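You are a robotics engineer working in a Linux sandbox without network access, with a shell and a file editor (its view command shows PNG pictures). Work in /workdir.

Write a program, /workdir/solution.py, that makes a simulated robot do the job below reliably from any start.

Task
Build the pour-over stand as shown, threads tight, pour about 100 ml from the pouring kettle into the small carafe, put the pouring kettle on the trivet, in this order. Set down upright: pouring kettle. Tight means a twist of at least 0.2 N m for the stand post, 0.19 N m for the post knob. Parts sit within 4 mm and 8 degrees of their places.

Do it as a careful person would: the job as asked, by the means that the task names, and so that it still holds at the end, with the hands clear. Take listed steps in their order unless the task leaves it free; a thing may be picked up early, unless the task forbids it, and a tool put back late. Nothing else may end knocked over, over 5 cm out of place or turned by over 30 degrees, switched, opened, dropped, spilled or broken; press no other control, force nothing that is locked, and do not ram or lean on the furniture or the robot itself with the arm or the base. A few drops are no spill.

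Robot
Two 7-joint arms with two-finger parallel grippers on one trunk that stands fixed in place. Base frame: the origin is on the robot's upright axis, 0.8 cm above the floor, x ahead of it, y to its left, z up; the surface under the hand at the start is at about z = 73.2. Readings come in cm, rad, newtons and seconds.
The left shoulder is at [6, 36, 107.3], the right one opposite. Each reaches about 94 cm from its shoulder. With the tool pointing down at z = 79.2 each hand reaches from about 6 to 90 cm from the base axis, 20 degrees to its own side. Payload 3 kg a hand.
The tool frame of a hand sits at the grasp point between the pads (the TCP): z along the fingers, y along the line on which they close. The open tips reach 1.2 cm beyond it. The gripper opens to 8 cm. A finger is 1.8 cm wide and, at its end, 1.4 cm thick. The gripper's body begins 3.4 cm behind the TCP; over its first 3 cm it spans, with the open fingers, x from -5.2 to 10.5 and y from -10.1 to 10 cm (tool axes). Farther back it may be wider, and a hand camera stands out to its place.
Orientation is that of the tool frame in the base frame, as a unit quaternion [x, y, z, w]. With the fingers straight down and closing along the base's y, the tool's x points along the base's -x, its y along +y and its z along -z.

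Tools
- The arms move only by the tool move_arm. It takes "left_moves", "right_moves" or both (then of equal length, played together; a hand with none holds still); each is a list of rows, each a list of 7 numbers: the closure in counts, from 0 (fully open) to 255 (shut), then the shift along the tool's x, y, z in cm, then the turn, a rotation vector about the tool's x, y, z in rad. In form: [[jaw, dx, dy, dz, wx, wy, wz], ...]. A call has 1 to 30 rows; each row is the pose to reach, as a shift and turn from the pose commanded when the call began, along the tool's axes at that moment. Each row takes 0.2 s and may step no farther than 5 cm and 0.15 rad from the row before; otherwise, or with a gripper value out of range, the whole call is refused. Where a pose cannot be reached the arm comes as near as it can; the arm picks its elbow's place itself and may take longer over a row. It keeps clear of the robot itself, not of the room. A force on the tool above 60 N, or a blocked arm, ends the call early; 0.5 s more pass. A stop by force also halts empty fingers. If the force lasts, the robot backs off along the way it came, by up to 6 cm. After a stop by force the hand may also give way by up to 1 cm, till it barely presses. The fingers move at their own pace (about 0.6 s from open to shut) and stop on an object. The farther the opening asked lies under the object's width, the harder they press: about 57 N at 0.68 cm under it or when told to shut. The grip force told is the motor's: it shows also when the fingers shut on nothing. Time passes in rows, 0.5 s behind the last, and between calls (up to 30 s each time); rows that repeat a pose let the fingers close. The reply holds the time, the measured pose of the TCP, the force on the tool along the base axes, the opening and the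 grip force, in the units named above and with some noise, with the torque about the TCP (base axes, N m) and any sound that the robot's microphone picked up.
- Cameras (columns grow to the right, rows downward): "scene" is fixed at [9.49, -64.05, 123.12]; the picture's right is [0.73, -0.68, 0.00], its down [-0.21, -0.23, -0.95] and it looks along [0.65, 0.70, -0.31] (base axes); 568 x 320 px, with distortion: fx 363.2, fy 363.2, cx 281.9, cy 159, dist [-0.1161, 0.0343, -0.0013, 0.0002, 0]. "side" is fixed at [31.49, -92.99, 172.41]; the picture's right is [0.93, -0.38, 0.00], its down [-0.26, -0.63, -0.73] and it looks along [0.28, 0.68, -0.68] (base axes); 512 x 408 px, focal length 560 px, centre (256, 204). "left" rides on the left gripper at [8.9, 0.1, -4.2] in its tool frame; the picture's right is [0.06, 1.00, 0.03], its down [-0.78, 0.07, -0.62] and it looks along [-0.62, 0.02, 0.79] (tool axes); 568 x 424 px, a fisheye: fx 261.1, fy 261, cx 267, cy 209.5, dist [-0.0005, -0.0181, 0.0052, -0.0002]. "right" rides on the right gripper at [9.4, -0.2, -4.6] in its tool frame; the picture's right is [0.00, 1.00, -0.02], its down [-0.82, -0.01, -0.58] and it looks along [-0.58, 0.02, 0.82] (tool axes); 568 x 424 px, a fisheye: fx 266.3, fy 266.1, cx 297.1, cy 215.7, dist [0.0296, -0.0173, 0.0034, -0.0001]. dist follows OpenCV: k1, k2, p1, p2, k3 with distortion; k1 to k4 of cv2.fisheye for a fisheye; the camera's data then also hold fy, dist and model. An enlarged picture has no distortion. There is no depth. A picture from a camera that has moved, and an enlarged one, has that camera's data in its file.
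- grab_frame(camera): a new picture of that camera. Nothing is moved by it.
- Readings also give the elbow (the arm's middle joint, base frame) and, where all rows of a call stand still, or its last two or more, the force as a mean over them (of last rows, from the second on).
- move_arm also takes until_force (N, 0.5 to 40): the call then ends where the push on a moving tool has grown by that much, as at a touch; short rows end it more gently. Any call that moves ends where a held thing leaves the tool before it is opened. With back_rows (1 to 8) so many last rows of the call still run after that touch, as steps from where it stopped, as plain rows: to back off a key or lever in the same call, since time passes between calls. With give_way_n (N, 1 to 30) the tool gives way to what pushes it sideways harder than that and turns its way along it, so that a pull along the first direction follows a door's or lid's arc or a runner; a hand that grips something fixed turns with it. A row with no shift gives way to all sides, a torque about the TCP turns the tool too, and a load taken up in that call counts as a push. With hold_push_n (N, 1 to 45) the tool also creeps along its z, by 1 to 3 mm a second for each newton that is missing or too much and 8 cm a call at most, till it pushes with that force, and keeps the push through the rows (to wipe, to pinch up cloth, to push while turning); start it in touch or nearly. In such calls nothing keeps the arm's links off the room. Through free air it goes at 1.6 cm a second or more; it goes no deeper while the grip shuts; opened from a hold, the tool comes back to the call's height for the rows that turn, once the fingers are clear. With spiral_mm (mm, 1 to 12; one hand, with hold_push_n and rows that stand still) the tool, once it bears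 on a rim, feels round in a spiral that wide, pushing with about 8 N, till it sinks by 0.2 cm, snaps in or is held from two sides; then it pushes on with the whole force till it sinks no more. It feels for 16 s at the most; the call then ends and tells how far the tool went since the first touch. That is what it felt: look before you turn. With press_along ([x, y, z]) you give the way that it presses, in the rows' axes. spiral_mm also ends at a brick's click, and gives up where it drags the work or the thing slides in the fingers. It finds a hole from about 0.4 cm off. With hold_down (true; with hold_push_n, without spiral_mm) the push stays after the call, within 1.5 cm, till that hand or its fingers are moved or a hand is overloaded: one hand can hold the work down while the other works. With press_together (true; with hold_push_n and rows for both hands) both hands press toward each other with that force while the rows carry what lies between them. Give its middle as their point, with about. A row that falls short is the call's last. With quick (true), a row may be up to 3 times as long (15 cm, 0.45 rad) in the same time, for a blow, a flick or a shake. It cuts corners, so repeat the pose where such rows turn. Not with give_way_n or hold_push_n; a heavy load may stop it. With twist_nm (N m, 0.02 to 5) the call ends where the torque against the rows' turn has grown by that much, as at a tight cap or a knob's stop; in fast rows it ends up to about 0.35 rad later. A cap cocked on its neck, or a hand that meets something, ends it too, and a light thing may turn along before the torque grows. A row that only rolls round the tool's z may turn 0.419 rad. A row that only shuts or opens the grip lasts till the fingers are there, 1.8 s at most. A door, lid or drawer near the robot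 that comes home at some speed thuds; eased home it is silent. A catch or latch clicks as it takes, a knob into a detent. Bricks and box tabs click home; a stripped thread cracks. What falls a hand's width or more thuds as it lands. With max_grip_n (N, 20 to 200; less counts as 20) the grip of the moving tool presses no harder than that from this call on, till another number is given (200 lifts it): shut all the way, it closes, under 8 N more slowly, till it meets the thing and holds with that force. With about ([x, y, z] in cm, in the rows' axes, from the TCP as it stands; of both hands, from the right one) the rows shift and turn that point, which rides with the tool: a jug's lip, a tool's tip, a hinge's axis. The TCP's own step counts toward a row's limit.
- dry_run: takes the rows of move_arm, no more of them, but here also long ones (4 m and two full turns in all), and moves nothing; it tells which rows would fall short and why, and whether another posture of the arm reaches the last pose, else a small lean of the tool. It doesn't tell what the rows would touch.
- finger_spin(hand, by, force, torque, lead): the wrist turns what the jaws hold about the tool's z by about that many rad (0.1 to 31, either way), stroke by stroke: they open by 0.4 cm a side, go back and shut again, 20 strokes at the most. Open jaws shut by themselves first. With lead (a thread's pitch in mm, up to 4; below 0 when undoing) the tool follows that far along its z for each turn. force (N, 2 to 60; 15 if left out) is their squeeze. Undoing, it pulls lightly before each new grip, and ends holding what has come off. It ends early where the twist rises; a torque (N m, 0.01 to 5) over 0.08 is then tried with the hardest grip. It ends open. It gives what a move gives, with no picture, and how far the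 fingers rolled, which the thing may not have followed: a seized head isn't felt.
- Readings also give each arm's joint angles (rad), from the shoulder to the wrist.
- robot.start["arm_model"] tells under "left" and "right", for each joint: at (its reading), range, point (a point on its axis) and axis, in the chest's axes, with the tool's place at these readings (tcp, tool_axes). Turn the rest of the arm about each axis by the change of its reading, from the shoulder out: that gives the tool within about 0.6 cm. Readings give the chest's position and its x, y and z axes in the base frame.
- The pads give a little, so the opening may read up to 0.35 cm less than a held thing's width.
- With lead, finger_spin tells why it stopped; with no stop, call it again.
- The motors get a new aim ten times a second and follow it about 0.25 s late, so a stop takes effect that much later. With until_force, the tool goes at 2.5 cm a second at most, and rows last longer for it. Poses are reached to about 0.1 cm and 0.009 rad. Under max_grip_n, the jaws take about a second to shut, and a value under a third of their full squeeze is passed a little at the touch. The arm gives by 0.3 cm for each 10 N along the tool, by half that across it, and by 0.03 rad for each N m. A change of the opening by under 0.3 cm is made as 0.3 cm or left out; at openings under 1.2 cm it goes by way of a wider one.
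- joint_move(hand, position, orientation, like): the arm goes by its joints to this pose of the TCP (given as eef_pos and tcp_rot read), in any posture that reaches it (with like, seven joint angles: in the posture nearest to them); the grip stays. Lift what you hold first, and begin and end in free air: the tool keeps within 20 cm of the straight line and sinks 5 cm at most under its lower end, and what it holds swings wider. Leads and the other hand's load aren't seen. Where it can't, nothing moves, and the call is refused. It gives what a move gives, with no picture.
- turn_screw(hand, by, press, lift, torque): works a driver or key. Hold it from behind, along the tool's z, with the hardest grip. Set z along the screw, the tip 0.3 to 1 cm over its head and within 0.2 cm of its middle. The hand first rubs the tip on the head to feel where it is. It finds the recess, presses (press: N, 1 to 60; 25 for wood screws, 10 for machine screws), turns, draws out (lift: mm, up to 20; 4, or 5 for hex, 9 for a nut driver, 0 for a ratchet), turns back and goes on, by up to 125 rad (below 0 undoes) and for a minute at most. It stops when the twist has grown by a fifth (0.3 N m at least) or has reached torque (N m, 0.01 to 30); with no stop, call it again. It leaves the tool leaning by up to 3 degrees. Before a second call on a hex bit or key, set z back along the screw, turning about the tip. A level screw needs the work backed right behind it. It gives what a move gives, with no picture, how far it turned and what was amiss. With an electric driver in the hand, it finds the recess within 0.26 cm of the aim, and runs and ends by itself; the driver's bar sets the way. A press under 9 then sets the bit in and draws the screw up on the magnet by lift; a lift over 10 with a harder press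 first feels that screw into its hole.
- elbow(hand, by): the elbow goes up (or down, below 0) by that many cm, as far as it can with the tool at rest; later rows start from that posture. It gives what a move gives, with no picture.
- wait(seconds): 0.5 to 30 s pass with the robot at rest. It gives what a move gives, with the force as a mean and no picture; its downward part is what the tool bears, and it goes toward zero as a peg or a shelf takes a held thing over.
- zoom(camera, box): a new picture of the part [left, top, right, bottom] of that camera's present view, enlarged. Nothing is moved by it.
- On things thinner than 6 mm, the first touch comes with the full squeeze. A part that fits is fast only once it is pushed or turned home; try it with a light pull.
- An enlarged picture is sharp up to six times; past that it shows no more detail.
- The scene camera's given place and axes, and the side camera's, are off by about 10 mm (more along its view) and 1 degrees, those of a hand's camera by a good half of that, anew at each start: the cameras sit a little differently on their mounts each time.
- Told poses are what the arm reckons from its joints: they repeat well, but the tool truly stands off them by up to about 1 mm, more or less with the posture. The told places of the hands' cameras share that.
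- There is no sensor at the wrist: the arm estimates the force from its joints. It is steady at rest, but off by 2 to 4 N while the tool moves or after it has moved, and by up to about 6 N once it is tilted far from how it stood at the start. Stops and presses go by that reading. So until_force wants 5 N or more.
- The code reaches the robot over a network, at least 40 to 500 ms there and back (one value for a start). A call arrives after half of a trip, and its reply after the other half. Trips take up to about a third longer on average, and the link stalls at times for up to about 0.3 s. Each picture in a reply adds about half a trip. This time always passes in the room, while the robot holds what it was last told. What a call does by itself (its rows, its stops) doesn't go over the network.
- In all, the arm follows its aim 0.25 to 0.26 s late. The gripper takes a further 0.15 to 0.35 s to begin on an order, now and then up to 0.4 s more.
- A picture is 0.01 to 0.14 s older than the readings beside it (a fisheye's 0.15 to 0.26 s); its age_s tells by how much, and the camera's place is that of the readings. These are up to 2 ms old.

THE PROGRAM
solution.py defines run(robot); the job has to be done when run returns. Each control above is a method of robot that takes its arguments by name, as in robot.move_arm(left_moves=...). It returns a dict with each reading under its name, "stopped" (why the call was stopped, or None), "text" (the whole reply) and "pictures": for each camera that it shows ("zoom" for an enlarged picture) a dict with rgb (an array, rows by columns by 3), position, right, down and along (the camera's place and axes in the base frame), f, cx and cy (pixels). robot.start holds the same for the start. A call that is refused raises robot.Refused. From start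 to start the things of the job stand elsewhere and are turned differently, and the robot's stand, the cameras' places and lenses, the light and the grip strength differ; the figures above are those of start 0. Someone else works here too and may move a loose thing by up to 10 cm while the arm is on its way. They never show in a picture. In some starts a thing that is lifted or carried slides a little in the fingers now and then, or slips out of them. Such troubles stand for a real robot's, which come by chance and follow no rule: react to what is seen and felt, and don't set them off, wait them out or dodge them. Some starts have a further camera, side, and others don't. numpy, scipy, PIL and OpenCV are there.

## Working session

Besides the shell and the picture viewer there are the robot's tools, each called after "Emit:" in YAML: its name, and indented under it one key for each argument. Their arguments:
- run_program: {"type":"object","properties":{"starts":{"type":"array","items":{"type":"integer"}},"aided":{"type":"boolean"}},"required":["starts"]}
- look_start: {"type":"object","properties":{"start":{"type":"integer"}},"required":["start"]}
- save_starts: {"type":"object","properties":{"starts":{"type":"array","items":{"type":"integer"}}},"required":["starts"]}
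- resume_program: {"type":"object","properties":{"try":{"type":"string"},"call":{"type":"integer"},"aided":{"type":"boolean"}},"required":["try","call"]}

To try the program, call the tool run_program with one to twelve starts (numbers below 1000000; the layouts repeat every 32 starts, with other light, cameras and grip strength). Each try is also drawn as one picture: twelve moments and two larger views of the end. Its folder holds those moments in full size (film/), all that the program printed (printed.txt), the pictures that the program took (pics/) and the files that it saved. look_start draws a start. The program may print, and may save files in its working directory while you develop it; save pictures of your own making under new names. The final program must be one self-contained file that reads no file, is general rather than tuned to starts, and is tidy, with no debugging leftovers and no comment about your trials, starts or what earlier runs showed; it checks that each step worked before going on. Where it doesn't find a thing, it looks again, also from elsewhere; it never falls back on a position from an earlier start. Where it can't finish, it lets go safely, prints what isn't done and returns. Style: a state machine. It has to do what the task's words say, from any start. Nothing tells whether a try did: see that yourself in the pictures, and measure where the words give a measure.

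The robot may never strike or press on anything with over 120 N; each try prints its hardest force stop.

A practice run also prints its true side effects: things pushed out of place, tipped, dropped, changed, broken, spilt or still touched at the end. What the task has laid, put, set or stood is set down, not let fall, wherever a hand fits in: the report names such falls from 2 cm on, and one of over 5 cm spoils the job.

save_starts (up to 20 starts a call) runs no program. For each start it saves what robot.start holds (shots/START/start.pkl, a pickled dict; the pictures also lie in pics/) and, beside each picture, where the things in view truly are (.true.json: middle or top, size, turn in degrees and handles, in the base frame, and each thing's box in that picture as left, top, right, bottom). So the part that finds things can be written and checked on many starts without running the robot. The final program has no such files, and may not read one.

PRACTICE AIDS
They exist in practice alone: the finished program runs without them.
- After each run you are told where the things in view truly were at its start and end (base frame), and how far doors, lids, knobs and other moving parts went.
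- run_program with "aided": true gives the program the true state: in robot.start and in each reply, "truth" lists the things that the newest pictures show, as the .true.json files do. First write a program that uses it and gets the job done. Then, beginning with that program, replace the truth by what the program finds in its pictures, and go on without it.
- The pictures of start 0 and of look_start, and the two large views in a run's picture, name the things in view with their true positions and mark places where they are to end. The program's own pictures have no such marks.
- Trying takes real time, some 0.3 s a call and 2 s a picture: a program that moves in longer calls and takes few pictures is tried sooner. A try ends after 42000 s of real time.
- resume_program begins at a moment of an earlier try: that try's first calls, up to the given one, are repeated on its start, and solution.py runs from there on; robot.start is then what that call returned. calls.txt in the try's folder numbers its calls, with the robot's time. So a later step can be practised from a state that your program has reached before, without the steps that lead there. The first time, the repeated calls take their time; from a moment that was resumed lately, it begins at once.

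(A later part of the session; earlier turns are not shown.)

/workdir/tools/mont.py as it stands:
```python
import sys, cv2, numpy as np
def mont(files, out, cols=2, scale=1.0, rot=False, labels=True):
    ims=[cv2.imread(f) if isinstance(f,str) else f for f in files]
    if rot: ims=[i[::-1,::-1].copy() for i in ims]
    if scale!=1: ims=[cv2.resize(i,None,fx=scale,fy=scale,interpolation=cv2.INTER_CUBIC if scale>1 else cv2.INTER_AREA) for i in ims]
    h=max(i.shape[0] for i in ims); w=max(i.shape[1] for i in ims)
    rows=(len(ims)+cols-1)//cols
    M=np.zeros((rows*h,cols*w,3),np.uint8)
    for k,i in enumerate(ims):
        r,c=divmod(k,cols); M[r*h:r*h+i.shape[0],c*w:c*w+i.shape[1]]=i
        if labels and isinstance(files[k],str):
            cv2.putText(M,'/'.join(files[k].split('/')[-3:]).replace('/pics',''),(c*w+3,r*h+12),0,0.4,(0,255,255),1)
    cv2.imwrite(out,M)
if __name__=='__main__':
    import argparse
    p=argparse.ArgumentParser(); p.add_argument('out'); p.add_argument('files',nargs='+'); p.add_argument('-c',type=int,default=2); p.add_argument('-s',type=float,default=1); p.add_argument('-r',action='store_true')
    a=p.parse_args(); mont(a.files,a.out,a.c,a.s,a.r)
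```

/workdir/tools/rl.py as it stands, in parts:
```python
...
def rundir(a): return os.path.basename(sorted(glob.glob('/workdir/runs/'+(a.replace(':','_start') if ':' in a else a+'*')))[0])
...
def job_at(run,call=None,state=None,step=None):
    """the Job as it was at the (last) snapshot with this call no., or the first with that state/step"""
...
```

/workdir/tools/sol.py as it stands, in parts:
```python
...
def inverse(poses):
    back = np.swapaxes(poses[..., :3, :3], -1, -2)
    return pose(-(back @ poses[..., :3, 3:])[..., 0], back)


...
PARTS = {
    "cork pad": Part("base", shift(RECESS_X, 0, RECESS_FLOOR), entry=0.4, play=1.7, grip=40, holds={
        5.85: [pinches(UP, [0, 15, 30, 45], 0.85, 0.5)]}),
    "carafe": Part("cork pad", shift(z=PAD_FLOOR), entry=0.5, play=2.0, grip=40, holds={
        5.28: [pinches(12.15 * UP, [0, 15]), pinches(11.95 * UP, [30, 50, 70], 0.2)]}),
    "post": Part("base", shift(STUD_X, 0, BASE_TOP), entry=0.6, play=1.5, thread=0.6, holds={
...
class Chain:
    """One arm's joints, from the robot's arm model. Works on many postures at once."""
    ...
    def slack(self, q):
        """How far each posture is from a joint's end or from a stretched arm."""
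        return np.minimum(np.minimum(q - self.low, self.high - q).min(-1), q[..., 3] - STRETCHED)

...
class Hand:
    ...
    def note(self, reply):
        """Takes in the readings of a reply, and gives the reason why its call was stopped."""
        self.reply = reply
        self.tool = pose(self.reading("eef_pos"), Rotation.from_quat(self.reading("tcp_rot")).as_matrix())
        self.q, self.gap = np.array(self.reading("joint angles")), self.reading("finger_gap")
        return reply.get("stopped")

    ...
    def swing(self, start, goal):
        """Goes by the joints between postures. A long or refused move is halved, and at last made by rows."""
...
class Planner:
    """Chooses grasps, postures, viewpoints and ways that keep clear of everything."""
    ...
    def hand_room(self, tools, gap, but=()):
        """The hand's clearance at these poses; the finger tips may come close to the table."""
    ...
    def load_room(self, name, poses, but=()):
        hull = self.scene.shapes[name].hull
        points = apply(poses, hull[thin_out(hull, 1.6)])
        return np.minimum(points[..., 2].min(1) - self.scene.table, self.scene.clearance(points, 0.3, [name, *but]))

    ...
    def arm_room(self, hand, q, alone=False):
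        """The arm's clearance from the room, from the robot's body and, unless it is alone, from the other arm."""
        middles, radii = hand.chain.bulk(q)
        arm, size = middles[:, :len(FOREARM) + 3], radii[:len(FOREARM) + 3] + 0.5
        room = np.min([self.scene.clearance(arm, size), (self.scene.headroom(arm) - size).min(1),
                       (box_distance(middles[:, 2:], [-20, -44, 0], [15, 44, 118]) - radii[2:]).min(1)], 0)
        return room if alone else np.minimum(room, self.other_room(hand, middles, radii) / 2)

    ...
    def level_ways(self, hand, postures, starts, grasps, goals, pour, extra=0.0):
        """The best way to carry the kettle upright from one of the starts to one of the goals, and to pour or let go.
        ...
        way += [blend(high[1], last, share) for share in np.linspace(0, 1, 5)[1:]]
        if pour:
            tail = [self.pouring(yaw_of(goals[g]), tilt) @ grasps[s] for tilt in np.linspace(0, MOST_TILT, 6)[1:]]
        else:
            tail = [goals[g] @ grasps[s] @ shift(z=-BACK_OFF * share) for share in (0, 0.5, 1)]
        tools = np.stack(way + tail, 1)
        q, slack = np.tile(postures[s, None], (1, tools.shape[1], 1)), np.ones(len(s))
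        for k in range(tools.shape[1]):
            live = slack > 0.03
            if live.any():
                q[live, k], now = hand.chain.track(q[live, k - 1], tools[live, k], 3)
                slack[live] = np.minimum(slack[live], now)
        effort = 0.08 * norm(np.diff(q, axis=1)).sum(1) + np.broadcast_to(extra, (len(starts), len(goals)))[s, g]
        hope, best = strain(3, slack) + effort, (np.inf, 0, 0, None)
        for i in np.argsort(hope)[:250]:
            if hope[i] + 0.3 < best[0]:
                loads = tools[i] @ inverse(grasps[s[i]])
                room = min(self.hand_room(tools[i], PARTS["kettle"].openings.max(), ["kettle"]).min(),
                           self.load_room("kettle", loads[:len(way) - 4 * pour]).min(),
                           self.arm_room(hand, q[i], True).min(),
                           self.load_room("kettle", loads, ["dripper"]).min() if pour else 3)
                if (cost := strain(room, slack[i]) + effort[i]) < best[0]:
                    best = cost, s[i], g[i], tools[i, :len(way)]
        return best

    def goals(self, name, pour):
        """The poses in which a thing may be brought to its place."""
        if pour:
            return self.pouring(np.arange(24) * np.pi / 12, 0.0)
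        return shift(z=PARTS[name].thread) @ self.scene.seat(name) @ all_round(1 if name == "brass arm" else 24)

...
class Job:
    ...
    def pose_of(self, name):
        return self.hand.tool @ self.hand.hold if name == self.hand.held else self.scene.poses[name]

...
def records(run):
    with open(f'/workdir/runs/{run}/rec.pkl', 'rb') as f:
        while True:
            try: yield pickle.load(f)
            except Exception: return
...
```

```bash
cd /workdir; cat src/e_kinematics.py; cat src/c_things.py
```

```text
from d_vision import *


# ---------------------------------------------------------------- the robot

STRETCHED, STROKE = 0.6, 4.0


def filled(low, high, radius, margin=0.0):
    """Balls (x, y, z, radius) that fill a box."""
    ticks = [np.linspace(a + radius, b - radius, int((b - a - 2 * radius) / (1.3 * radius) + 1.9))
             for a, b in zip(low, high)]
    return np.stack(np.meshgrid(*ticks, radius + margin), -1).reshape(-1, 4)


FINGER = np.concatenate([filled((-0.9, 0, -0.9), (0.9, 1.43, 1.2), 0.5),
                         filled((-1.05, 1.0, -3.4), (1.05, 2.55, -1.0), 0.75)])
PALM = np.concatenate([filled((-3.1, -10.2, -10.8), (3.1, 10.2, -3.4), 1.9, 0.5),
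                       filled((-5.2, -1.6, -8.1), (-2.0, 1.6, -4.4), 1.6, 0.6),
                       filled((3.0, -1.6, -8.6), (11.8, 1.6, -3.5), 1.6, 0.6)])
HAND_BULK = np.array([(0, 0, -26, 5.5), (0, 0, -20, 5.5), (0, 0, -14, 5.5), (0, 0, -7, 5), (0, -6, -7, 4.7),
                      (0, 6, -7, 4.7), (9, 0, -6, 2.9), (0, 0, -1, 2.5)])
FOREARM = np.array([(38, 0, 9), (30, 0, 6.5), (23, 0, 6.5), (16, 5, 6), (8, 8, 5.3), (0, 8, 5.5), (8, 0, 5), (0, 0, 6)])


def hand_balls(gap):
    """Balls that fill the fingers and then the palm, in the tool's frame."""
    finger = FINGER + [0, gap / 2, 0, 0]
    return np.concatenate([finger, finger * [1, -1, 1, 1], PALM])


class Chain:
    """One arm's joints, from the robot's arm model. Works on many postures at once."""

    def __init__(self, start, side):
        model = start["arm_model"][side]
        chest = pose(start["chest position"], np.transpose(start["chest axes"]))
        self.home = np.array(model["at"])
        self.low, self.high = np.transpose(model["range"])
        self.points = apply(chest, model["point"])
        self.axes = unit(model["axis"]) @ chest[:3, :3].T
        self.tool = chest @ frame(model["tcp"], model["tool_axes"][2], model["tool_axes"][0])
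        self.forearm = FOREARM[:, :2] * [1, -1] * np.sign((self.points[3] - self.points[4]) @ self.axes[4])
        self.cross = np.array([np.cross(np.eye(3), axis) for axis in self.axes])

    def forward(self, q):
        """The tool's pose, and a point on each joint's axis with that axis."""
        rotation, offset = np.tile(np.eye(3), (len(q), 1, 1)), np.zeros((len(q), 3))
        points, axes = np.empty((2, len(q), 7, 3))
        for j, cross in enumerate(self.cross):
            angle = (q[:, j] - self.home[j])[:, None, None]
            points[:, j], axes[:, j] = rotation @ self.points[j] + offset, rotation @ self.axes[j]
            rotation = rotation @ (np.eye(3) + np.sin(angle) * cross + (1 - np.cos(angle)) * (cross @ cross))
            offset = points[:, j] - rotation @ self.points[j]
        return pose(offset, rotation) @ self.tool, points, axes

    def bulk(self, q):
        """Middles and radii of coarse balls round the forearm and then the hand."""
        tools, points, axes = self.forward(q)
        forearm = points[:, 4:5] + self.forearm @ axes[:, 4:6]
        return np.concatenate([forearm, apply(tools, HAND_BULK[:, :3])], 1), np.r_[FOREARM[:, 2], HAND_BULK[:, 3]]

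    def step(self, q, goals, damping=1e-4, drift=None):
        """The least joint motion toward the goals (as the robot's own solver takes it), and the error before it."""
        tools, points, axes = self.forward(q)
        error = np.concatenate([(place(goals) - place(tools)) / 100, rotvec(goals @ inverse(tools))], -1)[..., None]
        across = np.concatenate([np.cross(axes, place(tools)[:, None] - points) / 100, axes], -1)
        jacobian = np.swapaxes(across, 1, 2)
        drift = np.zeros(q.shape + (1,)) if drift is None else drift[..., None]
        pull = np.linalg.solve(jacobian @ across + damping * np.eye(6), error - jacobian @ drift)
        change, miss = (across @ pull + drift)[..., 0], norm(error[:, :3, 0]) * 100 + norm(error[:, 3:, 0]) * 10
        return change * np.minimum(1, 0.5 / (norm(change)[:, None] + 1e-9)), miss

    def slack(self, q):
        """How far each posture is from a joint's end or from a stretched arm."""
        return np.minimum(np.minimum(q - self.low, self.high - q).min(-1), q[..., 3] - STRETCHED)

    def track(self, q, goals, rounds=4):
        """The postures after short straight moves to the goals, and their slack (below 0 if they don't arrive)."""
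        for _ in range(rounds):
            change, miss = self.step(q, goals)
            q = q + change
        return q, np.where(miss < 0.3, self.slack(q), -1)

    def tool_at(self, posture):
        return self.forward(posture[None])[0][0]

    def led(self, posture, tool):
        """The posture after the tool has been led straight to this pose."""
        start = self.tool_at(posture)
        for share in np.linspace(0, 1, 15):
            posture = self.track(posture[None], blend(start, tool, share)[None], 2)[0][0]
        return posture

    def solve(self, goals, rounds=24):
        """Several postures for each goal that keep off the joints' ends, and their slack."""
        arms = (0, 0.2, 0, 1.8, 0, 1.2), (0.3, 0.4, 0, 1.9, -1.7, 1.0), (-0.3, 0.4, 0, 1.9, 1.7, 1.0)
        seeds = np.array([(*arm, wrist) for arm in arms for wrist in (0.7, -2.2)])
        q, goals = np.tile(seeds, (len(goals), 1)), np.repeat(goals, len(seeds), 0)
        away = place(goals) - self.points[0]
        q[:, 0] += self.axes[0, 2] * np.arctan2(away[:, 1], away[:, 0])
        low = np.where(np.arange(7) == 3, STRETCHED, self.low)
        for _ in range(rounds):
            drift = np.maximum(self.low + 0.7 - q, 0) - np.maximum(q - self.high + 0.7, 0)
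            drift[:, 2] -= 0.2 * q[:, 2]
            q = np.clip(q + self.step(q, goals, 2e-3, 0.5 * drift)[0], low, self.high)
        q, slack = self.track(q, goals, 3)
        return q.reshape(-1, len(seeds), 7), slack.reshape(-1, len(seeds))


class Trouble(Exception):
    """A step did not work out; lost names the things that have to be looked for anew."""

    def __init__(self, message, *lost):
        super().__init__(message)
        self.lost = lost


class Hand:
    """One arm of the robot with its gripper and camera, and what it holds."""

    def __init__(self, robot, side):
        self.robot, self.side, self.chain = robot, side, Chain(robot.start, side)
        self.outward = np.sign(self.chain.points[0, 1])
        self.other = self.held = self.hold = self.way_out = None
        self.note(robot.start)
        self.camera = Camera(robot.start["pictures"][side], self.tool)
        self.jaw = 0

    def note(self, reply):
        """Takes in the readings of a reply, and gives the reason why its call was stopped."""
        self.reply = reply
        self.tool = pose(self.reading("eef_pos"), Rotation.from_quat(self.reading("tcp_rot")).as_matrix())
        self.q, self.gap = np.array(self.reading("joint angles")), self.reading("finger_gap")
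        return reply.get("stopped")

    def reading(self, name):
        return self.reply[f"{self.side}_{name}"]

    def play(self, steps, **options):
        rows = [[self.jaw, *row] for row in np.c_[place(steps), rotvec(steps)].tolist()]
        return self.note(self.robot.move_arm(**{f"{self.side}_moves": rows}, **options))

    def stay(self, rows, **options):
        return self.play(shift(np.zeros(rows)), **options)

    def grip(self, opening, force=200):
        self.jaw = round(255 * (1 - opening / 8))
        self.stay(1, max_grip_n=force)

    def follow(self, waypoints, pace, **options):
        """Goes smoothly through the poses, at that share of the top speed. Gives the reason for a stop."""
        way = np.array([self.tool, *waypoints])
        far, angle = apart(way[:-1], way[1:])
        marks = np.r_[0, np.cumsum(np.maximum(far / 5, angle / 0.15) / pace + 1e-6)]
        calls = int(marks[-1] / 17) + 1
        rows = int(marks[-1] / calls * np.pi / 2) + 1
        eased = (1 - np.cos(np.pi * np.minimum(np.arange(1, rows + 3) / rows, 1))) / 2
        start = way[0]
        for call in range(calls):
            index = np.interp((call + eased) / calls * marks[-1], marks, np.arange(len(way)))
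            i = np.minimum(index.astype(int), len(way) - 2)
            poses = blend(way[i], way[i + 1], (index - i)[:, None])
            if stopped := self.play(inverse(start) @ poses, **options):
                return stopped
            start = poses[-1]
        return None

    def glide(self, waypoints, pace, **options):
        """Follows the poses through free air, and makes sure of arriving."""
        stopped = self.follow(waypoints, pace, **options)
        far, angle = apart(self.tool, waypoints[-1])
        if stopped or far > 1.2 or angle > 0.06:
            raise Trouble(f"the {self.side} hand did not arrive: {stopped or 'out of reach'}")

    def swing(self, start, goal):
        """Goes by the joints between postures. A long or refused move is halved, and at last made by rows."""
        tool, length = self.chain.tool_at(goal), abs(goal - start)[:6].max()
        if length < 1.2:
            orientation = Rotation.from_matrix(tool[:3, :3]).as_quat()
            with suppress(self.robot.Refused):
                if stopped := self.note(self.robot.joint_move(hand=self.side, position=place(tool).tolist(),
                                                              orientation=orientation.tolist(), like=goal.tolist())):
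                    raise Trouble(f"the {self.side} hand did not arrive: {stopped}")
                return
        if length < 0.2:
            self.glide(self.chain.forward(np.linspace(start, goal, 5)[1:])[0], 0.3, until_force=12)
        else:
            self.swing(start, (start + goal) / 2)
            self.swing((start + goal) / 2, goal)

    def roll(self, angle, step, lift=0.0, **options):
        """Draws back by the lift and turns about the tool's z, by at most that step in each row."""
        angles = np.r_[0, np.linspace(0, angle, int(abs(angle) / step) + 2)]
        return self.play(shift(z=-lift) @ turn(z=angles), **options)

    def wound(self):
        """How far the wrist has come in a stroke that lies in the middle of its range."""
        chain = self.chain
        sense = np.sign(chain.axes[6] @ chain.tool[:3, 2])
        return sense * (self.q[6] - (chain.low[6] + chain.high[6]) / 2) + STROKE / 2

    def press_down(self, force, rows, **options):
        return self.stay(rows, hold_push_n=force, press_along=(-self.tool[2, :3]).tolist(), **options)

    def look(self, points=None):
        """A picture enlarged round the points, or the camera's whole view."""
        box = None if points is None else self.camera.box(self.tool, points)
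        if box is None:
            shot = self.robot.grab_frame(camera=self.side)["pictures"][self.side]
        else:
            shot = self.robot.zoom(camera=self.side, box=box)["pictures"]["zoom"]
        return Picture(shot, self.camera, self.gap, self.other.chain.bulk(self.other.q[None]))
from b_shapes import *


# ---------------------------------------------------------------- the things of the job, each with its foot at z = 0

PLAIN, BLACK, WHITE, WOOD, WARM, GREEN, GLASS = range(7)

BASE_TOP, RECESS_FLOOR, STUD_TOP, STUD_X, RECESS_X = 1.8, 1.4, 3.0, -6.04, 3.25
SPAN = RECESS_X - STUD_X
THREAD_LEAD, DRIPPER_TOP = 0.15, 7.1
PAD_FLOOR, POST_SHOULDER, POST_TOP, ARM_TOP, HUB_TOP, FLANGE, TRIVET_TOP = 1.0, 14.8, 17.9, 1.0, 2.0, 2.0, 0.8
CARAFE_INSIDE = [(1.7, 9.0), (2.4, 7.0), (3.0, 4.6), (2.95, 1.4), (2.15, 0.35), (0, 0.35)]
KETTLE_INSIDE = [(3.1, 10.0), (4.0, 0.9), (3.9, 0.3), (0, 0.3)]
HANDLE = frame([-8.8, 0, 2.25], [1.15, 0, 6.15], [1, 0, 0])
SPOUT = [(4.0, 1.6, 0.55), (4.9, 1.65, 0.55), (5.6, 2.1, 0.55), (6.2, 3.1, 0.53), (6.75, 4.8, 0.5), (7.15, 6.5, 0.48),
         (7.6, 7.9, 0.46), (8.3, 8.95, 0.44), (9.1, 9.42, 0.43), (9.8, 9.45, 0.42), (10.7, 9.15, 0.4)]
FINGER_EDGES = np.array([[(0.873, 0.943, -0.35), (0.873, 0.943, 0.85)], [(0.883, 1.432, -0.35), (0.883, 1.432, 0.8)],
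                         [(0.712, 0.3, 1.215), (0.712, 1.2, 1.215)], [(-0.813, 0.2, -0.455), (-0.813, 0.75, -0.455)],
                         [(0.975, 1.644, -0.7), (0.975, 2.487, -2.0)], [(1.038, 2.526, -2.3), (1.038, 2.526, -3.1)],
                         [(-0.942, 0.889, -0.6), (-0.942, 1.369, -1.5)], [(1.405, -1.0, -3.321), (1.405, 0.8, -3.321)]])


def finger_wire(gap):
    """The edges of the fingers and the palm that the hand's camera sees, in the tool's frame."""
    one = FINGER_EDGES + [0, gap / 2, 0]
    return Wire(np.concatenate([one, one * [1, -1, 1]]), 0.15)


def build_shapes():
    corners = [(x, y, 1.8) for x in (-7.45, 7.45) for y in (-4.2, 4.2)]
    base = plate(corners, [(None, 0), (0, 0), (0, BASE_TOP - 0.06)])
    recess = plate([(RECESS_X, 0, 3.08)], [(0, BASE_TOP), (0, RECESS_FLOOR), (None, RECESS_FLOOR)])
    ring = plate([(SPAN, 0, 2.3)], [(0, 0), (0, ARM_TOP)])
    blade = plate([(0, 0, 1.3), (SPAN, 0, 2.95)], [(0, 0), (0, ARM_TOP - 0.04)])
    return {
        "room": Wire([[(0, -70, 0), (0, 0, 0)], [(0, 0, 0), (45, 0, 0)], [(8, 4.1, 16.9), (45, 4.1, 16.9)],
                      [(8, 4.1, 16.9), (8, 30, 16.9)]], 1.0),
        "leaflet": Wire([[(0, -21, 0.2), (0, 21, 0.2)], [(0, 21, 0.2), (14, 21, 26.4)],
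                         [(0, -21, 0.2), (14, -21, 26.4)], [(14, -21, 26.4), (14, 21, 26.4)]], 1.0),
        "base": Shape((np.concatenate([base, recess]), BLACK),
                      (lathe([(0.47, BASE_TOP), (0.45, STUD_TOP), (0, STUD_TOP)], shift(STUD_X), 16), PLAIN)),
        "trivet": Shape((lathe([(0, 0), (5, 0), (5, 0.7), (0, TRIVET_TOP)], sides=64), BLACK)),
        "cork pad": Shape((lathe([(0, 0), (3, 0), (3, 1), (2.95, 1.4), (2.8, 1.4), (2.6, PAD_FLOOR),
                                  (0, PAD_FLOOR)]), WARM), fine=0.1),
        "carafe": Shape((lathe([(0, 0), (2.5, 0), (3.28, 1.3), (3.33, 2.5), (3.34, 4.6), (3.0, 5.8), (2.47, 7.4),
                                (2.02, 9), (2.03, 10.3), (2.22, 11), (2.45, 11.85), (2.61, 11.89), (2.68, 12.08),
                                (2.61, 12.22), (2.47, 12.28), (2.33, 12.22), (2.3, 12.04), (1.73, 10.3)]
                               + CARAFE_INSIDE), GLASS)),
        "post": Shape((lathe([(0, 0), (1.9, 0), (1.9, 0.3), (1.2, 1.3)], sides=32), WARM),
                      (lathe([(1.1, 1.3), (1.1, POST_SHOULDER), (0.5, POST_SHOULDER)], sides=32), WOOD),
                      (lathe([(0.5, POST_SHOULDER), (0.48, POST_TOP), (0, POST_TOP)], sides=24), PLAIN), fine=0.15),
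        "brass arm": Shape((np.concatenate([ring[:1], blade, ring[::-1]]), WARM),
                           (lathe([(1.3, ARM_TOP), (1.3, HUB_TOP), (0.62, HUB_TOP), (0.56, 0)], sides=32), WARM),
                           fine=0.15),
        "knob": Shape((lathe([(0, 0), (1.39, 0), (1.39, 1.35), (1.18, 1.72), (0.6, 1.86), (0, 1.9)], sides=32), BLACK),
                      fine=0.1),
        "dripper": Shape((lathe([(0, 0), (2.2, 0), (2.2, FLANGE), (2.9, FLANGE), (2.9, 2.5), (2.35, 2.5), (2.45, 2.85),
                                 (4.68, 6.92), (4.5, 7.05)], sides=64), GREEN),
                         (lathe([(4.5, 7.05), (2.1, 2.9), (0.7, 0.6)], sides=64), WHITE)),
        "kettle": Shape((lathe([(0, 0), (4.1, 0), (4.22, 0.9), (3.3, 9.8)], sides=64), WHITE),
                        (lathe([(3.3, 9.8), (3.35, 10.1)] + KETTLE_INSIDE, sides=64), PLAIN),
                        (lathe([(0, 0), (1.02, 0), (1.02, 6.25), (0, 6.25)], HANDLE, 24), WOOD),
                        (tube([(-7.6, 8.4, 0.38), (-7.2, 8.85, 0.38), (-6.7, 9.05, 0.38), (-3.6, 8.7, 0.38)]), BLACK),
                        (tube(SPOUT), WHITE)),
    }


def pinches(point, tilts, depth=0.0, rise=0.0):
    """Tool poses that close along y on a point, leaning from straight down by these degrees, either way round."""
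    tilts = np.radians(tilts)
    poses = shift(z=rise * abs(np.sin(tilts))) @ pose(point) @ turn(y=np.pi - tilts) @ shift(z=-depth)
    return np.concatenate([poses, poses @ turn(z=np.pi)])


@dataclass
class Part:
    """Where a thing goes and how it is held: pinches for each width, of which the very first is the best."""
    parent: str
    seat: np.ndarray
    entry: float
    play: float
    holds: dict
    thread: float = 0.0
    grip: float = 200.0
    round: bool = True

    def __post_init__(self):
        self.grasps = np.concatenate([grasps for group in self.holds.values() for grasps in group])
        self.widths = np.repeat(list(self.holds), [sum(map(len, group)) for group in self.holds.values()])
        self.openings = np.minimum(self.widths + self.play, 8)
        self.for_seat = np.arange(len(self.grasps)) < (1 if self.thread else np.sum(self.widths == self.widths[0]))


PARTS = {
    "cork pad": Part("base", shift(RECESS_X, 0, RECESS_FLOOR), entry=0.4, play=1.7, grip=40, holds={
        5.85: [pinches(UP, [0, 15, 30, 45], 0.85, 0.5)]}),
    "carafe": Part("cork pad", shift(z=PAD_FLOOR), entry=0.5, play=2.0, grip=40, holds={
        5.28: [pinches(12.15 * UP, [0, 15]), pinches(11.95 * UP, [30, 50, 70], 0.2)]}),
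    "post": Part("base", shift(STUD_X, 0, BASE_TOP), entry=0.6, play=1.5, thread=0.6, holds={
        2.1: [pinches(14.9 * UP, [0])[:1]]
        + [pinches(z * UP, [45, 60, 75, 90, 110, 130], 0.2 + z / 30) for z in (3, 6.5, 10, 13.5)]}),
    "brass arm": Part("post", shift(z=POST_SHOULDER), entry=3.1, play=1.65, round=False, holds={
        2.55: [turn(z=a) @ pinches(2.4 * UP, [0, -13, 13, -26, 26], 0.1, 0.6) for a in (1.57, 1.17, 1.97, 0)]}),
    "knob": Part("post", shift(z=POST_SHOULDER + HUB_TOP), entry=0.3, play=1.75, thread=0.8, holds={
        2.65: [pinches(0.75 * UP, [0, 15, 30, 45], 0.75, 0.7)]}),
    "dripper": Part("brass arm", shift(SPAN, 0, -1.3), entry=2.3, play=2.0, grip=40, holds={
        0.5: [shift(0, 3.95, 5.85) @ turn(x=-0.49) @ pinches(0 * UP, [0, -20, 20, -40, 40], 0, 0.3)]}),
    "kettle": Part("trivet", shift(z=TRIVET_TOP), entry=1.0, play=1.9, round=False, holds={
        2.0: [HANDLE @ turn(z=side * a) @ pinches(4.9 * UP, tilts, 0.3)
              for a, tilts in ((1.2, [50, 70]), (1.02, [37, 60]), (0.8, [20]), (0.3, [10, 50])) for side in (1, -1)],
        6.85: [turn(z=a) @ pinches(9.0 * UP, [0, -20, 20]) for a in (0, -0.8, 0.8)]}),
}
STUD = Part("base", np.eye(4), entry=0, play=2.0, holds={
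    0.9: [shift(STUD_X) @ all_round(24) @ grasp for grasp in pinches(3.45 * UP, [0, 13, -13], 0, 0.6)[:3]]})
```

```bash
cd /workdir/tools && cat > k3.py <<'EOF'
from rl import *
import inspect
job=job_at('091:409',call=710)
# joint readings
q=None;n=0
for r in records(rundir('091:409')):
    if r[0]=='call':
        n+=1
        if n<=713: last=r[3]; 
        if n<=713 and 'right_joint angles' in r[3]: Q=r[3]
for h in job.hands: h.note(Q)
hand=job.hand; P=job.planner; sc=job.scene
print('q',hand.q,'slack',hand.chain.slack(hand.q[None]))
print('tool',hand.tool); print('hold',hand.hold); at=job.pose_of('kettle'); print('kettle',at,'table',sc.table)
print('grasp',inverse(hand.hold)); print('orig grasp',job.grasp); print('origin',job.origin); print('trivet',sc.poses['trivet']); print('room',sc.poses['room'])
src=inspect.getsource(Planner.level_ways)
import textwrap
src=textwrap.dedent(src).replace("        live = slack > 0.03\n","        live = slack > 0.03; print(k,live.sum(),end='; ')\n").replace("            if (cost :=","            print(i,g[i],round(swing[i],2),np.round([self.hand_room(tools[i], PARTS['kettle'].openings.max(), ['kettle']).min(),self.hand_room(tools[i], PARTS['kettle'].openings.max(), ['kettle']).argmin(),self.load_room('kettle', loads[:len(way) - 4 * pour]).min(),self.arm_room(hand, q[i], True).min(),self.arm_room(hand, q[i], True).argmin()],2))\n            if (cost :=")
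import sol
exec(src,vars(sol)); 
print(sol.level_ways(P,hand,hand.q[None],at[None],inverse(hand.hold)[None],P.goals('kettle',False),False)[0])
EOF
python k3.py
```

```text
q [ 2.05  0.77 -1.47  2.28  2.86  0.47 -1.98] slack [0.]
tool [[ -0.36  -0.4    0.85  57.9 ]
 [ -0.02   0.91   0.42  -4.42]
 [ -0.93   0.14  -0.33 102.53]
 [  0.     0.     0.     1.  ]]
hold [[-0.3  -0.2  -0.93  4.88]
 [-0.8   0.58  0.13 -7.23]
 [ 0.52  0.79 -0.34  7.48]
 [ 0.    0.    0.    1.  ]]
kettle [[ 0.86  0.51 -0.01 65.38]
 [-0.51  0.86 -0.01 -7.91]
 [ 0.    0.01  1.   94.53]
 [ 0.    0.    0.    1.  ]] table 73.19971999254021
grasp [[-0.3  -0.8   0.52 -8.19]
 [-0.2   0.58  0.79 -0.68]
 [-0.93  0.13 -0.34  8.03]
 [ 0.    0.    0.    1.  ]]
orig grasp [[-0.52 -0.84  0.16 -7.95]
 [-0.68  0.52  0.51 -0.15]
 [-0.51  0.16 -0.84  7.32]
 [ 0.    0.    0.    1.  ]]
origin [[  0.61   0.79  -0.    77.51]
 [ -0.79   0.61   0.   -34.25]
 [  0.     0.     1.    73.2 ]
 [  0.     0.     0.     1.  ]]
trivet [[  1.     0.     0.    61.25]
 [ -0.     1.    -0.   -25.25]
 [ -0.     0.     1.    73.2 ]
 [  0.     0.     0.     1.  ]]
room [[ 0.98  0.17 -0.   62.45]
 [-0.17  0.98 -0.   26.39]
 [ 0.    0.    1.   73.2 ]
 [ 0.    0.    0.    1.  ]]
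0 35; 1 0; 2 0; 3 0; 4 0; 5 0; 6 0; 7 0; 8 0; 9 0; 10 0; 11 0; 12 0; 13 0; 14 0; 15 0; 16 0; 17 0; 18 0; 19 0; 20 0; 21 0; 22 0; 23 0; inf
```

```bash
cd /workdir; cat tools/sim.py; cat tools/simk.py; grep -n "def free_places" -A32 src/f_scene.py; grep -n "def headroom" -A10 src/f_scene.py; grep -n "def clearance" -A22 src/f_scene.py
```

```text
"""sim.py [starts]: runs the state machine on kinematics alone (no vision), from surveyed scenes"""
from rl import *
SC={s:f'034:{s}' for s in (0,1,2,3,4,5,6,7,9,11,12)}; SC.update({14:'035:14',15:'035:15',10:'028',8:'036:8',13:'036:13'}); SC.update({s:f'059:{s}' for s in range(16,22)})
def mock(job,out):
    def swing(h,a,q): h.t+=abs(q-h.q).max()*3+.5; h.q,h.tool=q.copy(),h.chain.forward(q[None])[0][0]
    def follow(h,way,pace,**o):
        if 'until_force' in o and h.held: way=[shift(z=0.7)@way[-1]]
        a=h.tool
        for b in way:
            far,ang=apart(a,b)
            for s in np.linspace(0,1,int(far/.7+ang/.05)+2)[1:]:
                q,sl=h.chain.track(h.q[None],blend(a,b,s)[None])
                if sl[0]<0: out.append(f'[SLACK {job.state.name} {sl[0]:.2f}]')
                h.q=q[0]
            a=b
        h.tool=a.copy()
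    def grip(h,o,f=200): h.gap=o if o else (job.width if h is job.hand else 0)
    Hand.swing,Hand.follow,Hand.grip=swing,follow,grip
    Hand.stay=lambda h,n,**o:None; Hand.look=lambda h,p=None:None
    def stroke(t,p,n,y): h=job.hand; h.follow([h.tool@turn(z=(1.3*len(job.todo)%4-h.wound())/2)],1); return True
    job.stroke=stroke; Hand.roll=lambda *a:None; Hand.reading=lambda h,n:h.reply.get(f"{h.side}_{n}")
    for h in job.hands: h.t=0
    job.measure=job.measure_hold=job.check_surroundings=job.square_arm=lambda *a:0
    job.check=job.step_done
    job.search=lambda: job.lost.clear() or State.PLAN
    def pour():
        hand,helper,scene=job.hand,job.helper,job.scene; helper.grip(8)
        job.travel(helper,job.planner.ranked(helper,*job.planner.level_views(helper,yaw_of(job.goal)))); out.append('view%.1f'%getattr(job.planner,'last_cost',0))
        job.tip(MOST_TILT); r=job.planner.arm_room(hand,hand.q[None])[0]
        if r<1.5: out.append('[ARMS %.1f]'%r)
        job.tip(0.); return job.step_done()
    job.pour=pour
def simulate(job,first='cork pad'):
    out=[]; mock(job,out); job.todo=list(STEPS)[list(STEPS).index(first):]; job.scene=job.planner.scene=job.scene.foreseen(first.replace('water','kettle')); job.troubles=0; job.stops=None; t=time.process_time()
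    while job.state is not State.END:
        st=job.state
        try: job.state=getattr(job,st.name.lower())()
        except Trouble as e:
            job.troubles+=1; job.lost+=list(e.lost); job.state=State.RECOVER; out.append(f'({st.name}: {e})')
            if job.troubles>(1 if st is State.PLAN else 6): out.append('TROUBLE'); break
            continue
        if st is State.PLAN and job.state is State.PICK: out.append('%s:%s%s%.1f'%(job.name[:4],job.hand.side[0].upper()+'_'*bool(apply(job.scene.poses[job.name]@job.grasp,PALM[:,:3])[:,2].min()<job.scene.table+2.3),'' if job.stops is None else 'v(%.0f)'%(inverse(job.scene.poses['room'])@job.stops[0])[0,3],getattr(job.planner,'last_cost',0)))
        if st is State.SCREW and job.name=='knob': T=inverse(job.scene.seat('brass arm'))@job.helper.tool; out.append('stop%.1f@%.0f/%.0f/%.0f'%(job.planner.last_cost,*np.degrees([np.arctan2(T[1,2],T[0,2]),-np.arcsin(T[2,2]),np.arcsin(T[2,1])])))
    return ' '.join(out)+' | swing %.0f cpu %.0f'%(sum(h.t for h in job.hands),time.process_time()-t)
LAY=pickle.load(open('/workdir/tmp/layouts.pkl','rb')); BARE={}
def crossed(s):
    """L: a layout; i/j: things of layout i with the robot's stance of layout j; N>=100: a random mix"""
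    if not BARE:
        for r in records(rundir('034:0')):
            if r[0]=='start': BARE['start']=r[1]
            if r[0]=='snap' and r[2]['state']=='PLAN': BARE['snap']=pickle.dumps(r[2]); break
        import sol; SH['s']=build_shapes(); sol.build_shapes=lambda:SH['s']
    job=D.job=Job(Fake(BARE['start'])); restore(job,pickle.loads(BARE['snap'])); sc=job.scene; S=sc.shapes
    i,j=(list(map(int,s.split('/')))*2)[:2]; clutter=apply(inverse(sc.poses['room']),sc.clutter); clutter=clutter[clutter[:,1]<-60]
    if i<100: M=LAY[j]['room']@inverse(LAY[i]['room']); sc.poses={n:M@at for n,at in LAY[i].items()}
    else:
        g=np.random.default_rng(i); far=lambda n,at:min(norm((apply(at,S[n].middle)-h.chain.points[0])[:2]) for h in job.hands)
        while True:
            P=LAY[g.integers(32)]; sc.poses={n:P[n].copy() for n in ('room','base','leaflet','trivet')}
            for n in ['kettle','post','brass arm','dripper','carafe','cork pad','knob']:
                for _ in range(60):
                    Q=LAY[g.integers(32)]; at=P['room']@inverse(Q['room'])@Q[n]; c=apply(at,S[n].middle)
                    at=pose(c+[*g.normal(0,1.5,2),0])@turn(z=g.normal(0,.2 if n=='brass arm' else .5))@pose(-c)@at
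                    H=apply(at,S[n].hull); r=apply(inverse(P['room'])@at,S[n].middle); m=1.5 if n in ('post','knob') else 2.5
                    if r[0]>m and r[1]<-m and far(n,at)<max(far(n,Q[n]) for Q in LAY.values()) and sc.clearance(H[None],0,depth=68)[0]>.3 and all(norm(H[:,None,:2]-apply(b,o.hull)[:,:2]).min()>1.3 for o,b in sc.solids()): sc.poses[n]=at; break
                else: break
            else: break
    sc.clutter=apply(sc.poses['room'],clutter); return job
if __name__=='__main__':
    from multiprocessing import Pool
    first=[a for a in sys.argv[1:] if not a[0].isdigit()]
    def one(s):
        try: return f'{s} '+simulate(crossed(s),*first)
        except Exception: return f'{s} CRASH '+traceback.format_exc()[-600:].replace('\n',' | ')
    with Pool(2) as p:
        for l in p.imap(one,[v for v in sys.argv[1:] if v[0].isdigit()] or list(map(str,range(32)))): print(l,flush=True)
"""kettle at all yaws"""
from sim import *
from multiprocessing import Pool
def one(a):
    s,y=a; job=job_at(SC[s],state='PLAN'); sc=job.scene; sc.poses['kettle']=pose(place(sc.poses['kettle']))@turn(z=np.radians(y))
    if sc.clearance(apply(sc.poses['kettle'],sc.shapes['kettle'].hull)[None],0,['kettle'])[0]<0.2: return ''
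    o=simulate(job,'water').split(' |')[0]
    return f'{y}:'+','.join(w.replace('kett:','') for w in o.split() if 'view' not in w)+'/%.1f'%abs(job.grasp[1,1] if job.grasp is not None else 9)
with Pool(2) as p:
    for s in [int(v) for v in sys.argv[1:]]: print(s,*p.map(one,[(s,y) for y in range(0,360,30)]),flush=True)
72:    def free_places(self, name):
73-        """Poses on the bare table in which a thing can be put down for a while: (places, turns, 4, 4)."""
74-        spots = apply(self.poses["room"], np.mgrid[4:32:1.5, -70:-6:1.5, 0:1].reshape(3, -1).T)
75-        room = np.minimum(apply(inverse(self.poses["room"]), spots)[:, 0] + 3, 11)
76-        room = np.minimum(room, -2 - apply(inverse(self.poses["room"]), spots)[:, 1])
77-        for points in [apply(at, other.hull) for other, at in self.solids(name)] + [self.clutter]:
78-            room = np.minimum(room, norm(spots[:, None, :2] - points[:, :2]).min(1, initial=11))
79-        merit, chosen = np.where(room > 3.5, room - 0.1 * norm(spots[:, :2] - [56, 0]), -np.inf), []
80-        while len(chosen) < 6 and np.isfinite(merit.max()):
81-            chosen.append(spots[merit.argmax()])
82-            merit[norm(spots - chosen[-1]) < 10] = -np.inf
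83-        spots, is_round = pose(np.reshape(chosen, (-1, 1, 3))), PARTS[name].round
84-        rests = all_round(1 if is_round else 12) @ shift(-self.shapes[name].middle[0])
85-        if name == "post" and abs(self.poses.get(name, LYING[name])[2, 2]) < 0.5:
86-            rests = np.concatenate([rests, all_round(16) @ LYING[name]])
87-        poses = (spots @ rests).reshape(-1, 4, 4)
88-        return poses[[self.stands_free(name, at) for at in poses], None] @ all_round(12 if is_round else 1)
89-
90-    def stands_free(self, name, at):
91-        """Whether the thing would be clear of all others, with its foot on the bare table."""
92-        hull = apply(at, self.shapes[name].hull)
93-        foot = hull[hull[:, 2] < self.table + 0.8]
94-        return (norm(foot[:, None, :2] - self.clutter[:, :2]).min(initial=9) > 1
95-                and self.clearance(hull[None], 0, [name])[0] > 1.5
96-                and np.all(apply(inverse(self.poses["room"]), foot)[:, :2] * [1, -1] > 1))
97-
98-    def foreseen(self, name):
99-        """The scene as it will be when it is this thing's turn."""
100-        later = self.without()
101-        for other in list(PARTS)[:list(PARTS).index(name)]:
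102-            later.poses[other] = later.seat(other)
103-        later.built = ["base", *list(PARTS)[:list(PARTS).index(name)]]
104-        return later
51:    def headroom(self, points):
52-        """How far points are over the table or, down to a little under its top, beyond its edges."""
53-        x, y, z = np.moveaxis(apply(inverse(self.poses["room"]), points), -1, 0)
54-        return np.clip(np.maximum(-x, y) - 0.7, z, z + 12)
55-
56-    def clearance(self, middles, radii, but=(), depth=40):
57-        """For each set of balls (sets, balls, 3), the least distance from the furniture and the things, up to 5 cm.
58-        Beside the leaflet, the table counts as free to this depth."""
59-        room = apply(inverse(self.poses["room"]), middles)
60-        beside_leaflet = apply(inverse(self.poses["room"]) @ self.poses["leaflet"], [0, -21, 0])[1]
61-        least = np.min([*(box_distance(room, *box) for box in FURNITURE.values()), 68 - room[..., 0],
56:    def clearance(self, middles, radii, but=(), depth=40):
57-        """For each set of balls (sets, balls, 3), the least distance from the furniture and the things, up to 5 cm.
58-        Beside the leaflet, the table counts as free to this depth."""
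59-        room = apply(inverse(self.poses["room"]), middles)
60-        beside_leaflet = apply(inverse(self.poses["room"]) @ self.poses["leaflet"], [0, -21, 0])[1]
61-        least = np.min([*(box_distance(room, *box) for box in FURNITURE.values()), 68 - room[..., 0],
62-                        wedge_distance(room - [depth, 0, 0], -200, beside_leaflet),
63-                        wedge_distance(apply(inverse(self.poses["leaflet"]), middles), -21, 21)], 0)
64-        least = np.minimum((least - radii).min(1) - 0.5, 5)
65-        low, high = middles.min(1), middles.max(1)
66-        for shape, at in self.solids(*but):
67-            near = box_distance(apply(at, shape.middle), low, high) < shape.radius + np.max(radii) + least
68-            gaps = shape.distance(apply(inverse(at), middles[near])) - radii
69-            least[near] = np.minimum(least[near], gaps.min(1))
70-        return least
71-
72-    def free_places(self, name):
73-        """Poses on the bare table in which a thing can be put down for a while: (places, turns, 4, 4)."""
74-        spots = apply(self.poses["room"], np.mgrid[4:32:1.5, -70:-6:1.5, 0:1].reshape(3, -1).T)
75-        room = np.minimum(apply(inverse(self.poses["room"]), spots)[:, 0] + 3, 11)
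76-        room = np.minimum(room, -2 - apply(inverse(self.poses["room"]), spots)[:, 1])
77-        for points in [apply(at, other.hull) for other, at in self.solids(name)] + [self.clutter]:
78-            room = np.minimum(room, norm(spots[:, None, :2] - points[:, :2]).min(1, initial=11))
```

```bash
cd /workdir/tools && grep -n "kettle by" ../runs/091_start409/log.txt | head -8 | cut -c1-150; grep -n "^CARRY \['water\|^POUR\|^LIFT \['water" ../runs/091_start409/log.txt; cat > k4.py <<'EOF'
from rl import *
n=0; prev=None
for r in records(rundir('091:409')):
    if r[0]=='start': ch=Chain(r[1],'right'); print(ch.low,ch.high)
    if r[0]=='call':
        n+=1
        if n>=590 and 'right_joint angles' in r[3]:
            q=np.array(r[3]['right_joint angles'])
            if prev is None or abs(q-prev).max()>0.05: print(n,r[1],q,r[3]['right_eef_pos'],r[3]['right_finger_gap'],[k for k in r[3] if 'reach' in k])
            if prev is None or abs(q-prev).max()>0.05: prev=q
EOF
python k4.py
```

```text
355:    measure p184 kettle by=[ 0.34  0.08 -0.  ] like=0.95 err=[ 0.32  0.16 -0.26]
356:    measure p185 kettle by=[-0.31 -0.1   0.  ] like=0.98 err=[ 0.01  0.06 -0.26]
358:    hold p186 kettle by=[-0.01 -0.   -0.07] rot=[ 0.1  -0.41 -0.09] like=1.13 err=[-0.06 -0.01 -0.05]
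362:    hold p190 kettle by=[0.39 0.   1.23] rot=[-3.39 31.94 -3.02] like=1.19 err=[ 0.37  0.14 -0.01]
364:    hold p192 kettle by=[ 0.01  0.   -0.16] rot=[-0.01  2.06  0.84] like=1.17 err=[0.28 0.02 0.27]
366:    hold p194 kettle by=[-0.   -0.   -0.01] rot=[-0.01  0.71  0.1 ] like=1.19 err=[0.31 0.06 0.27]
368:    hold p196 kettle by=[ 0.01 -0.   -0.  ] rot=[-0.03  0.83  0.16] like=1.15 err=[0.37 0.13 0.28]
370:    hold p198 kettle by=[ 0.   -0.    0.01] rot=[-0.04  0.73  0.13] like=1.13 err=[0.39 0.11 0.3 ]
357:LIFT ['water'] right  call 583 t 974.9 cpu 90 cost 4.8
359:CARRY ['water'] right  call 585 t 976.7 cpu 91 cost 4.8
360:POUR ['water'] right  call 587 t 987.9 cpu 91 cost 4.8
[-2.86 -1.73 -2.86  0.1  -2.86 -0.58 -3.65] [2.86 1.73 2.86 3.04 2.86 3.12 2.08]
590 joint_move [ 0.76  0.11 -0.19  2.28  0.5   0.23 -0.31] [58.63, -3.99, 101.85] 1.97 []
596 move_arm [ 0.62  0.12  0.08  2.18  1.74 -0.02 -1.34] [58.24, -4.51, 103.15] 1.97 []
597 move_arm [ 1.55  0.18 -0.98  2.13  2.86  0.14 -2.43] [57.65, -4.54, 103.08] 1.97 []
601 move_arm [ 1.61  0.19 -1.03  2.15  2.85  0.17 -2.4 ] [57.78, -4.58, 103.25] 1.97 []
605 move_arm [ 1.58  0.19 -1.    2.13  2.71  0.15 -2.22] [57.96, -4.55, 103.41] 1.97 []
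609 move_arm [ 1.54  0.17 -0.94  2.13  2.63  0.14 -2.13] [58.03, -4.6, 103.6] 1.97 []
613 move_arm [ 1.49  0.16 -0.89  2.13  2.54  0.12 -2.02] [58.12, -4.71, 103.78] 1.97 []
617 move_arm [ 1.44  0.14 -0.82  2.14  2.39  0.11 -1.85] [58.27, -4.71, 104.24] 1.97 []
621 move_arm [ 1.4   0.13 -0.79  2.15  2.29  0.12 -1.73] [58.47, -4.92, 104.57] 1.97 []
625 move_arm [ 1.37  0.12 -0.74  2.16  2.13  0.11 -1.55] [58.61, -4.99, 104.87] 1.97 []
629 move_arm [ 1.34  0.1  -0.72  2.17  1.97  0.13 -1.38] [58.89, -5.03, 105.3] 1.97 []
633 move_arm [ 1.35  0.1  -0.73  2.16  2.08  0.12 -1.48] [58.87, -5.22, 105.3] 1.97 []
643 move_arm [ 1.33  0.09 -0.72  2.17  1.97  0.14 -1.35] [59.11, -5.23, 105.73] 1.97 []
656 move_arm [ 1.32  0.08 -0.71  2.19  1.83  0.15 -1.2 ] [59.41, -5.36, 106.16] 1.97 []
660 move_arm [ 1.34  0.1  -0.74  2.14  2.21  0.14 -1.57] [59.44, -5.4, 106.03] 1.97 []
670 move_arm [ 1.32  0.09 -0.73  2.15  2.09  0.15 -1.43] [59.78, -5.51, 106.42] 1.97 []
683 move_arm [ 1.31  0.08 -0.71  2.16  1.95  0.15 -1.26] [60.09, -5.65, 107.08] 1.97 []
696 move_arm [ 1.3   0.07 -0.71  2.17  1.87  0.17 -1.18] [60.22, -5.8, 107.41] 1.96 []
708 move_arm [ 1.48  0.14 -0.92  2.15  2.8   0.19 -2.28] [58.33, -4.69, 104.09] 1.96 []
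709 move_arm [ 2.04  0.77 -1.47  2.27  2.86  0.47 -1.98] [57.97, -4.41, 102.54] 1.96 []
721 move_arm [ 2.05  1.18 -1.43  2.31  2.86  0.62 -1.59] [57.92, -4.43, 98.27] 1.96 []
722 move_arm [ 2.13  1.72 -1.4   2.33  2.87  0.73 -1.06] [57.86, -4.27, 94.87] 1.96 ['right hand out of reach, approached as far as the arm can']
725 move_arm [ 2.12  1.73 -1.35  2.3   2.87  0.7  -1.06] [57.87, -4.12, 91.62] 1.97 ['right hand out of reach, approached as far as the arm can']
728 move_arm [ 2.25  1.46 -1.36  2.49  2.85  0.66 -1.26] [51.97, -6.77, 93.31] 3.86 []
```

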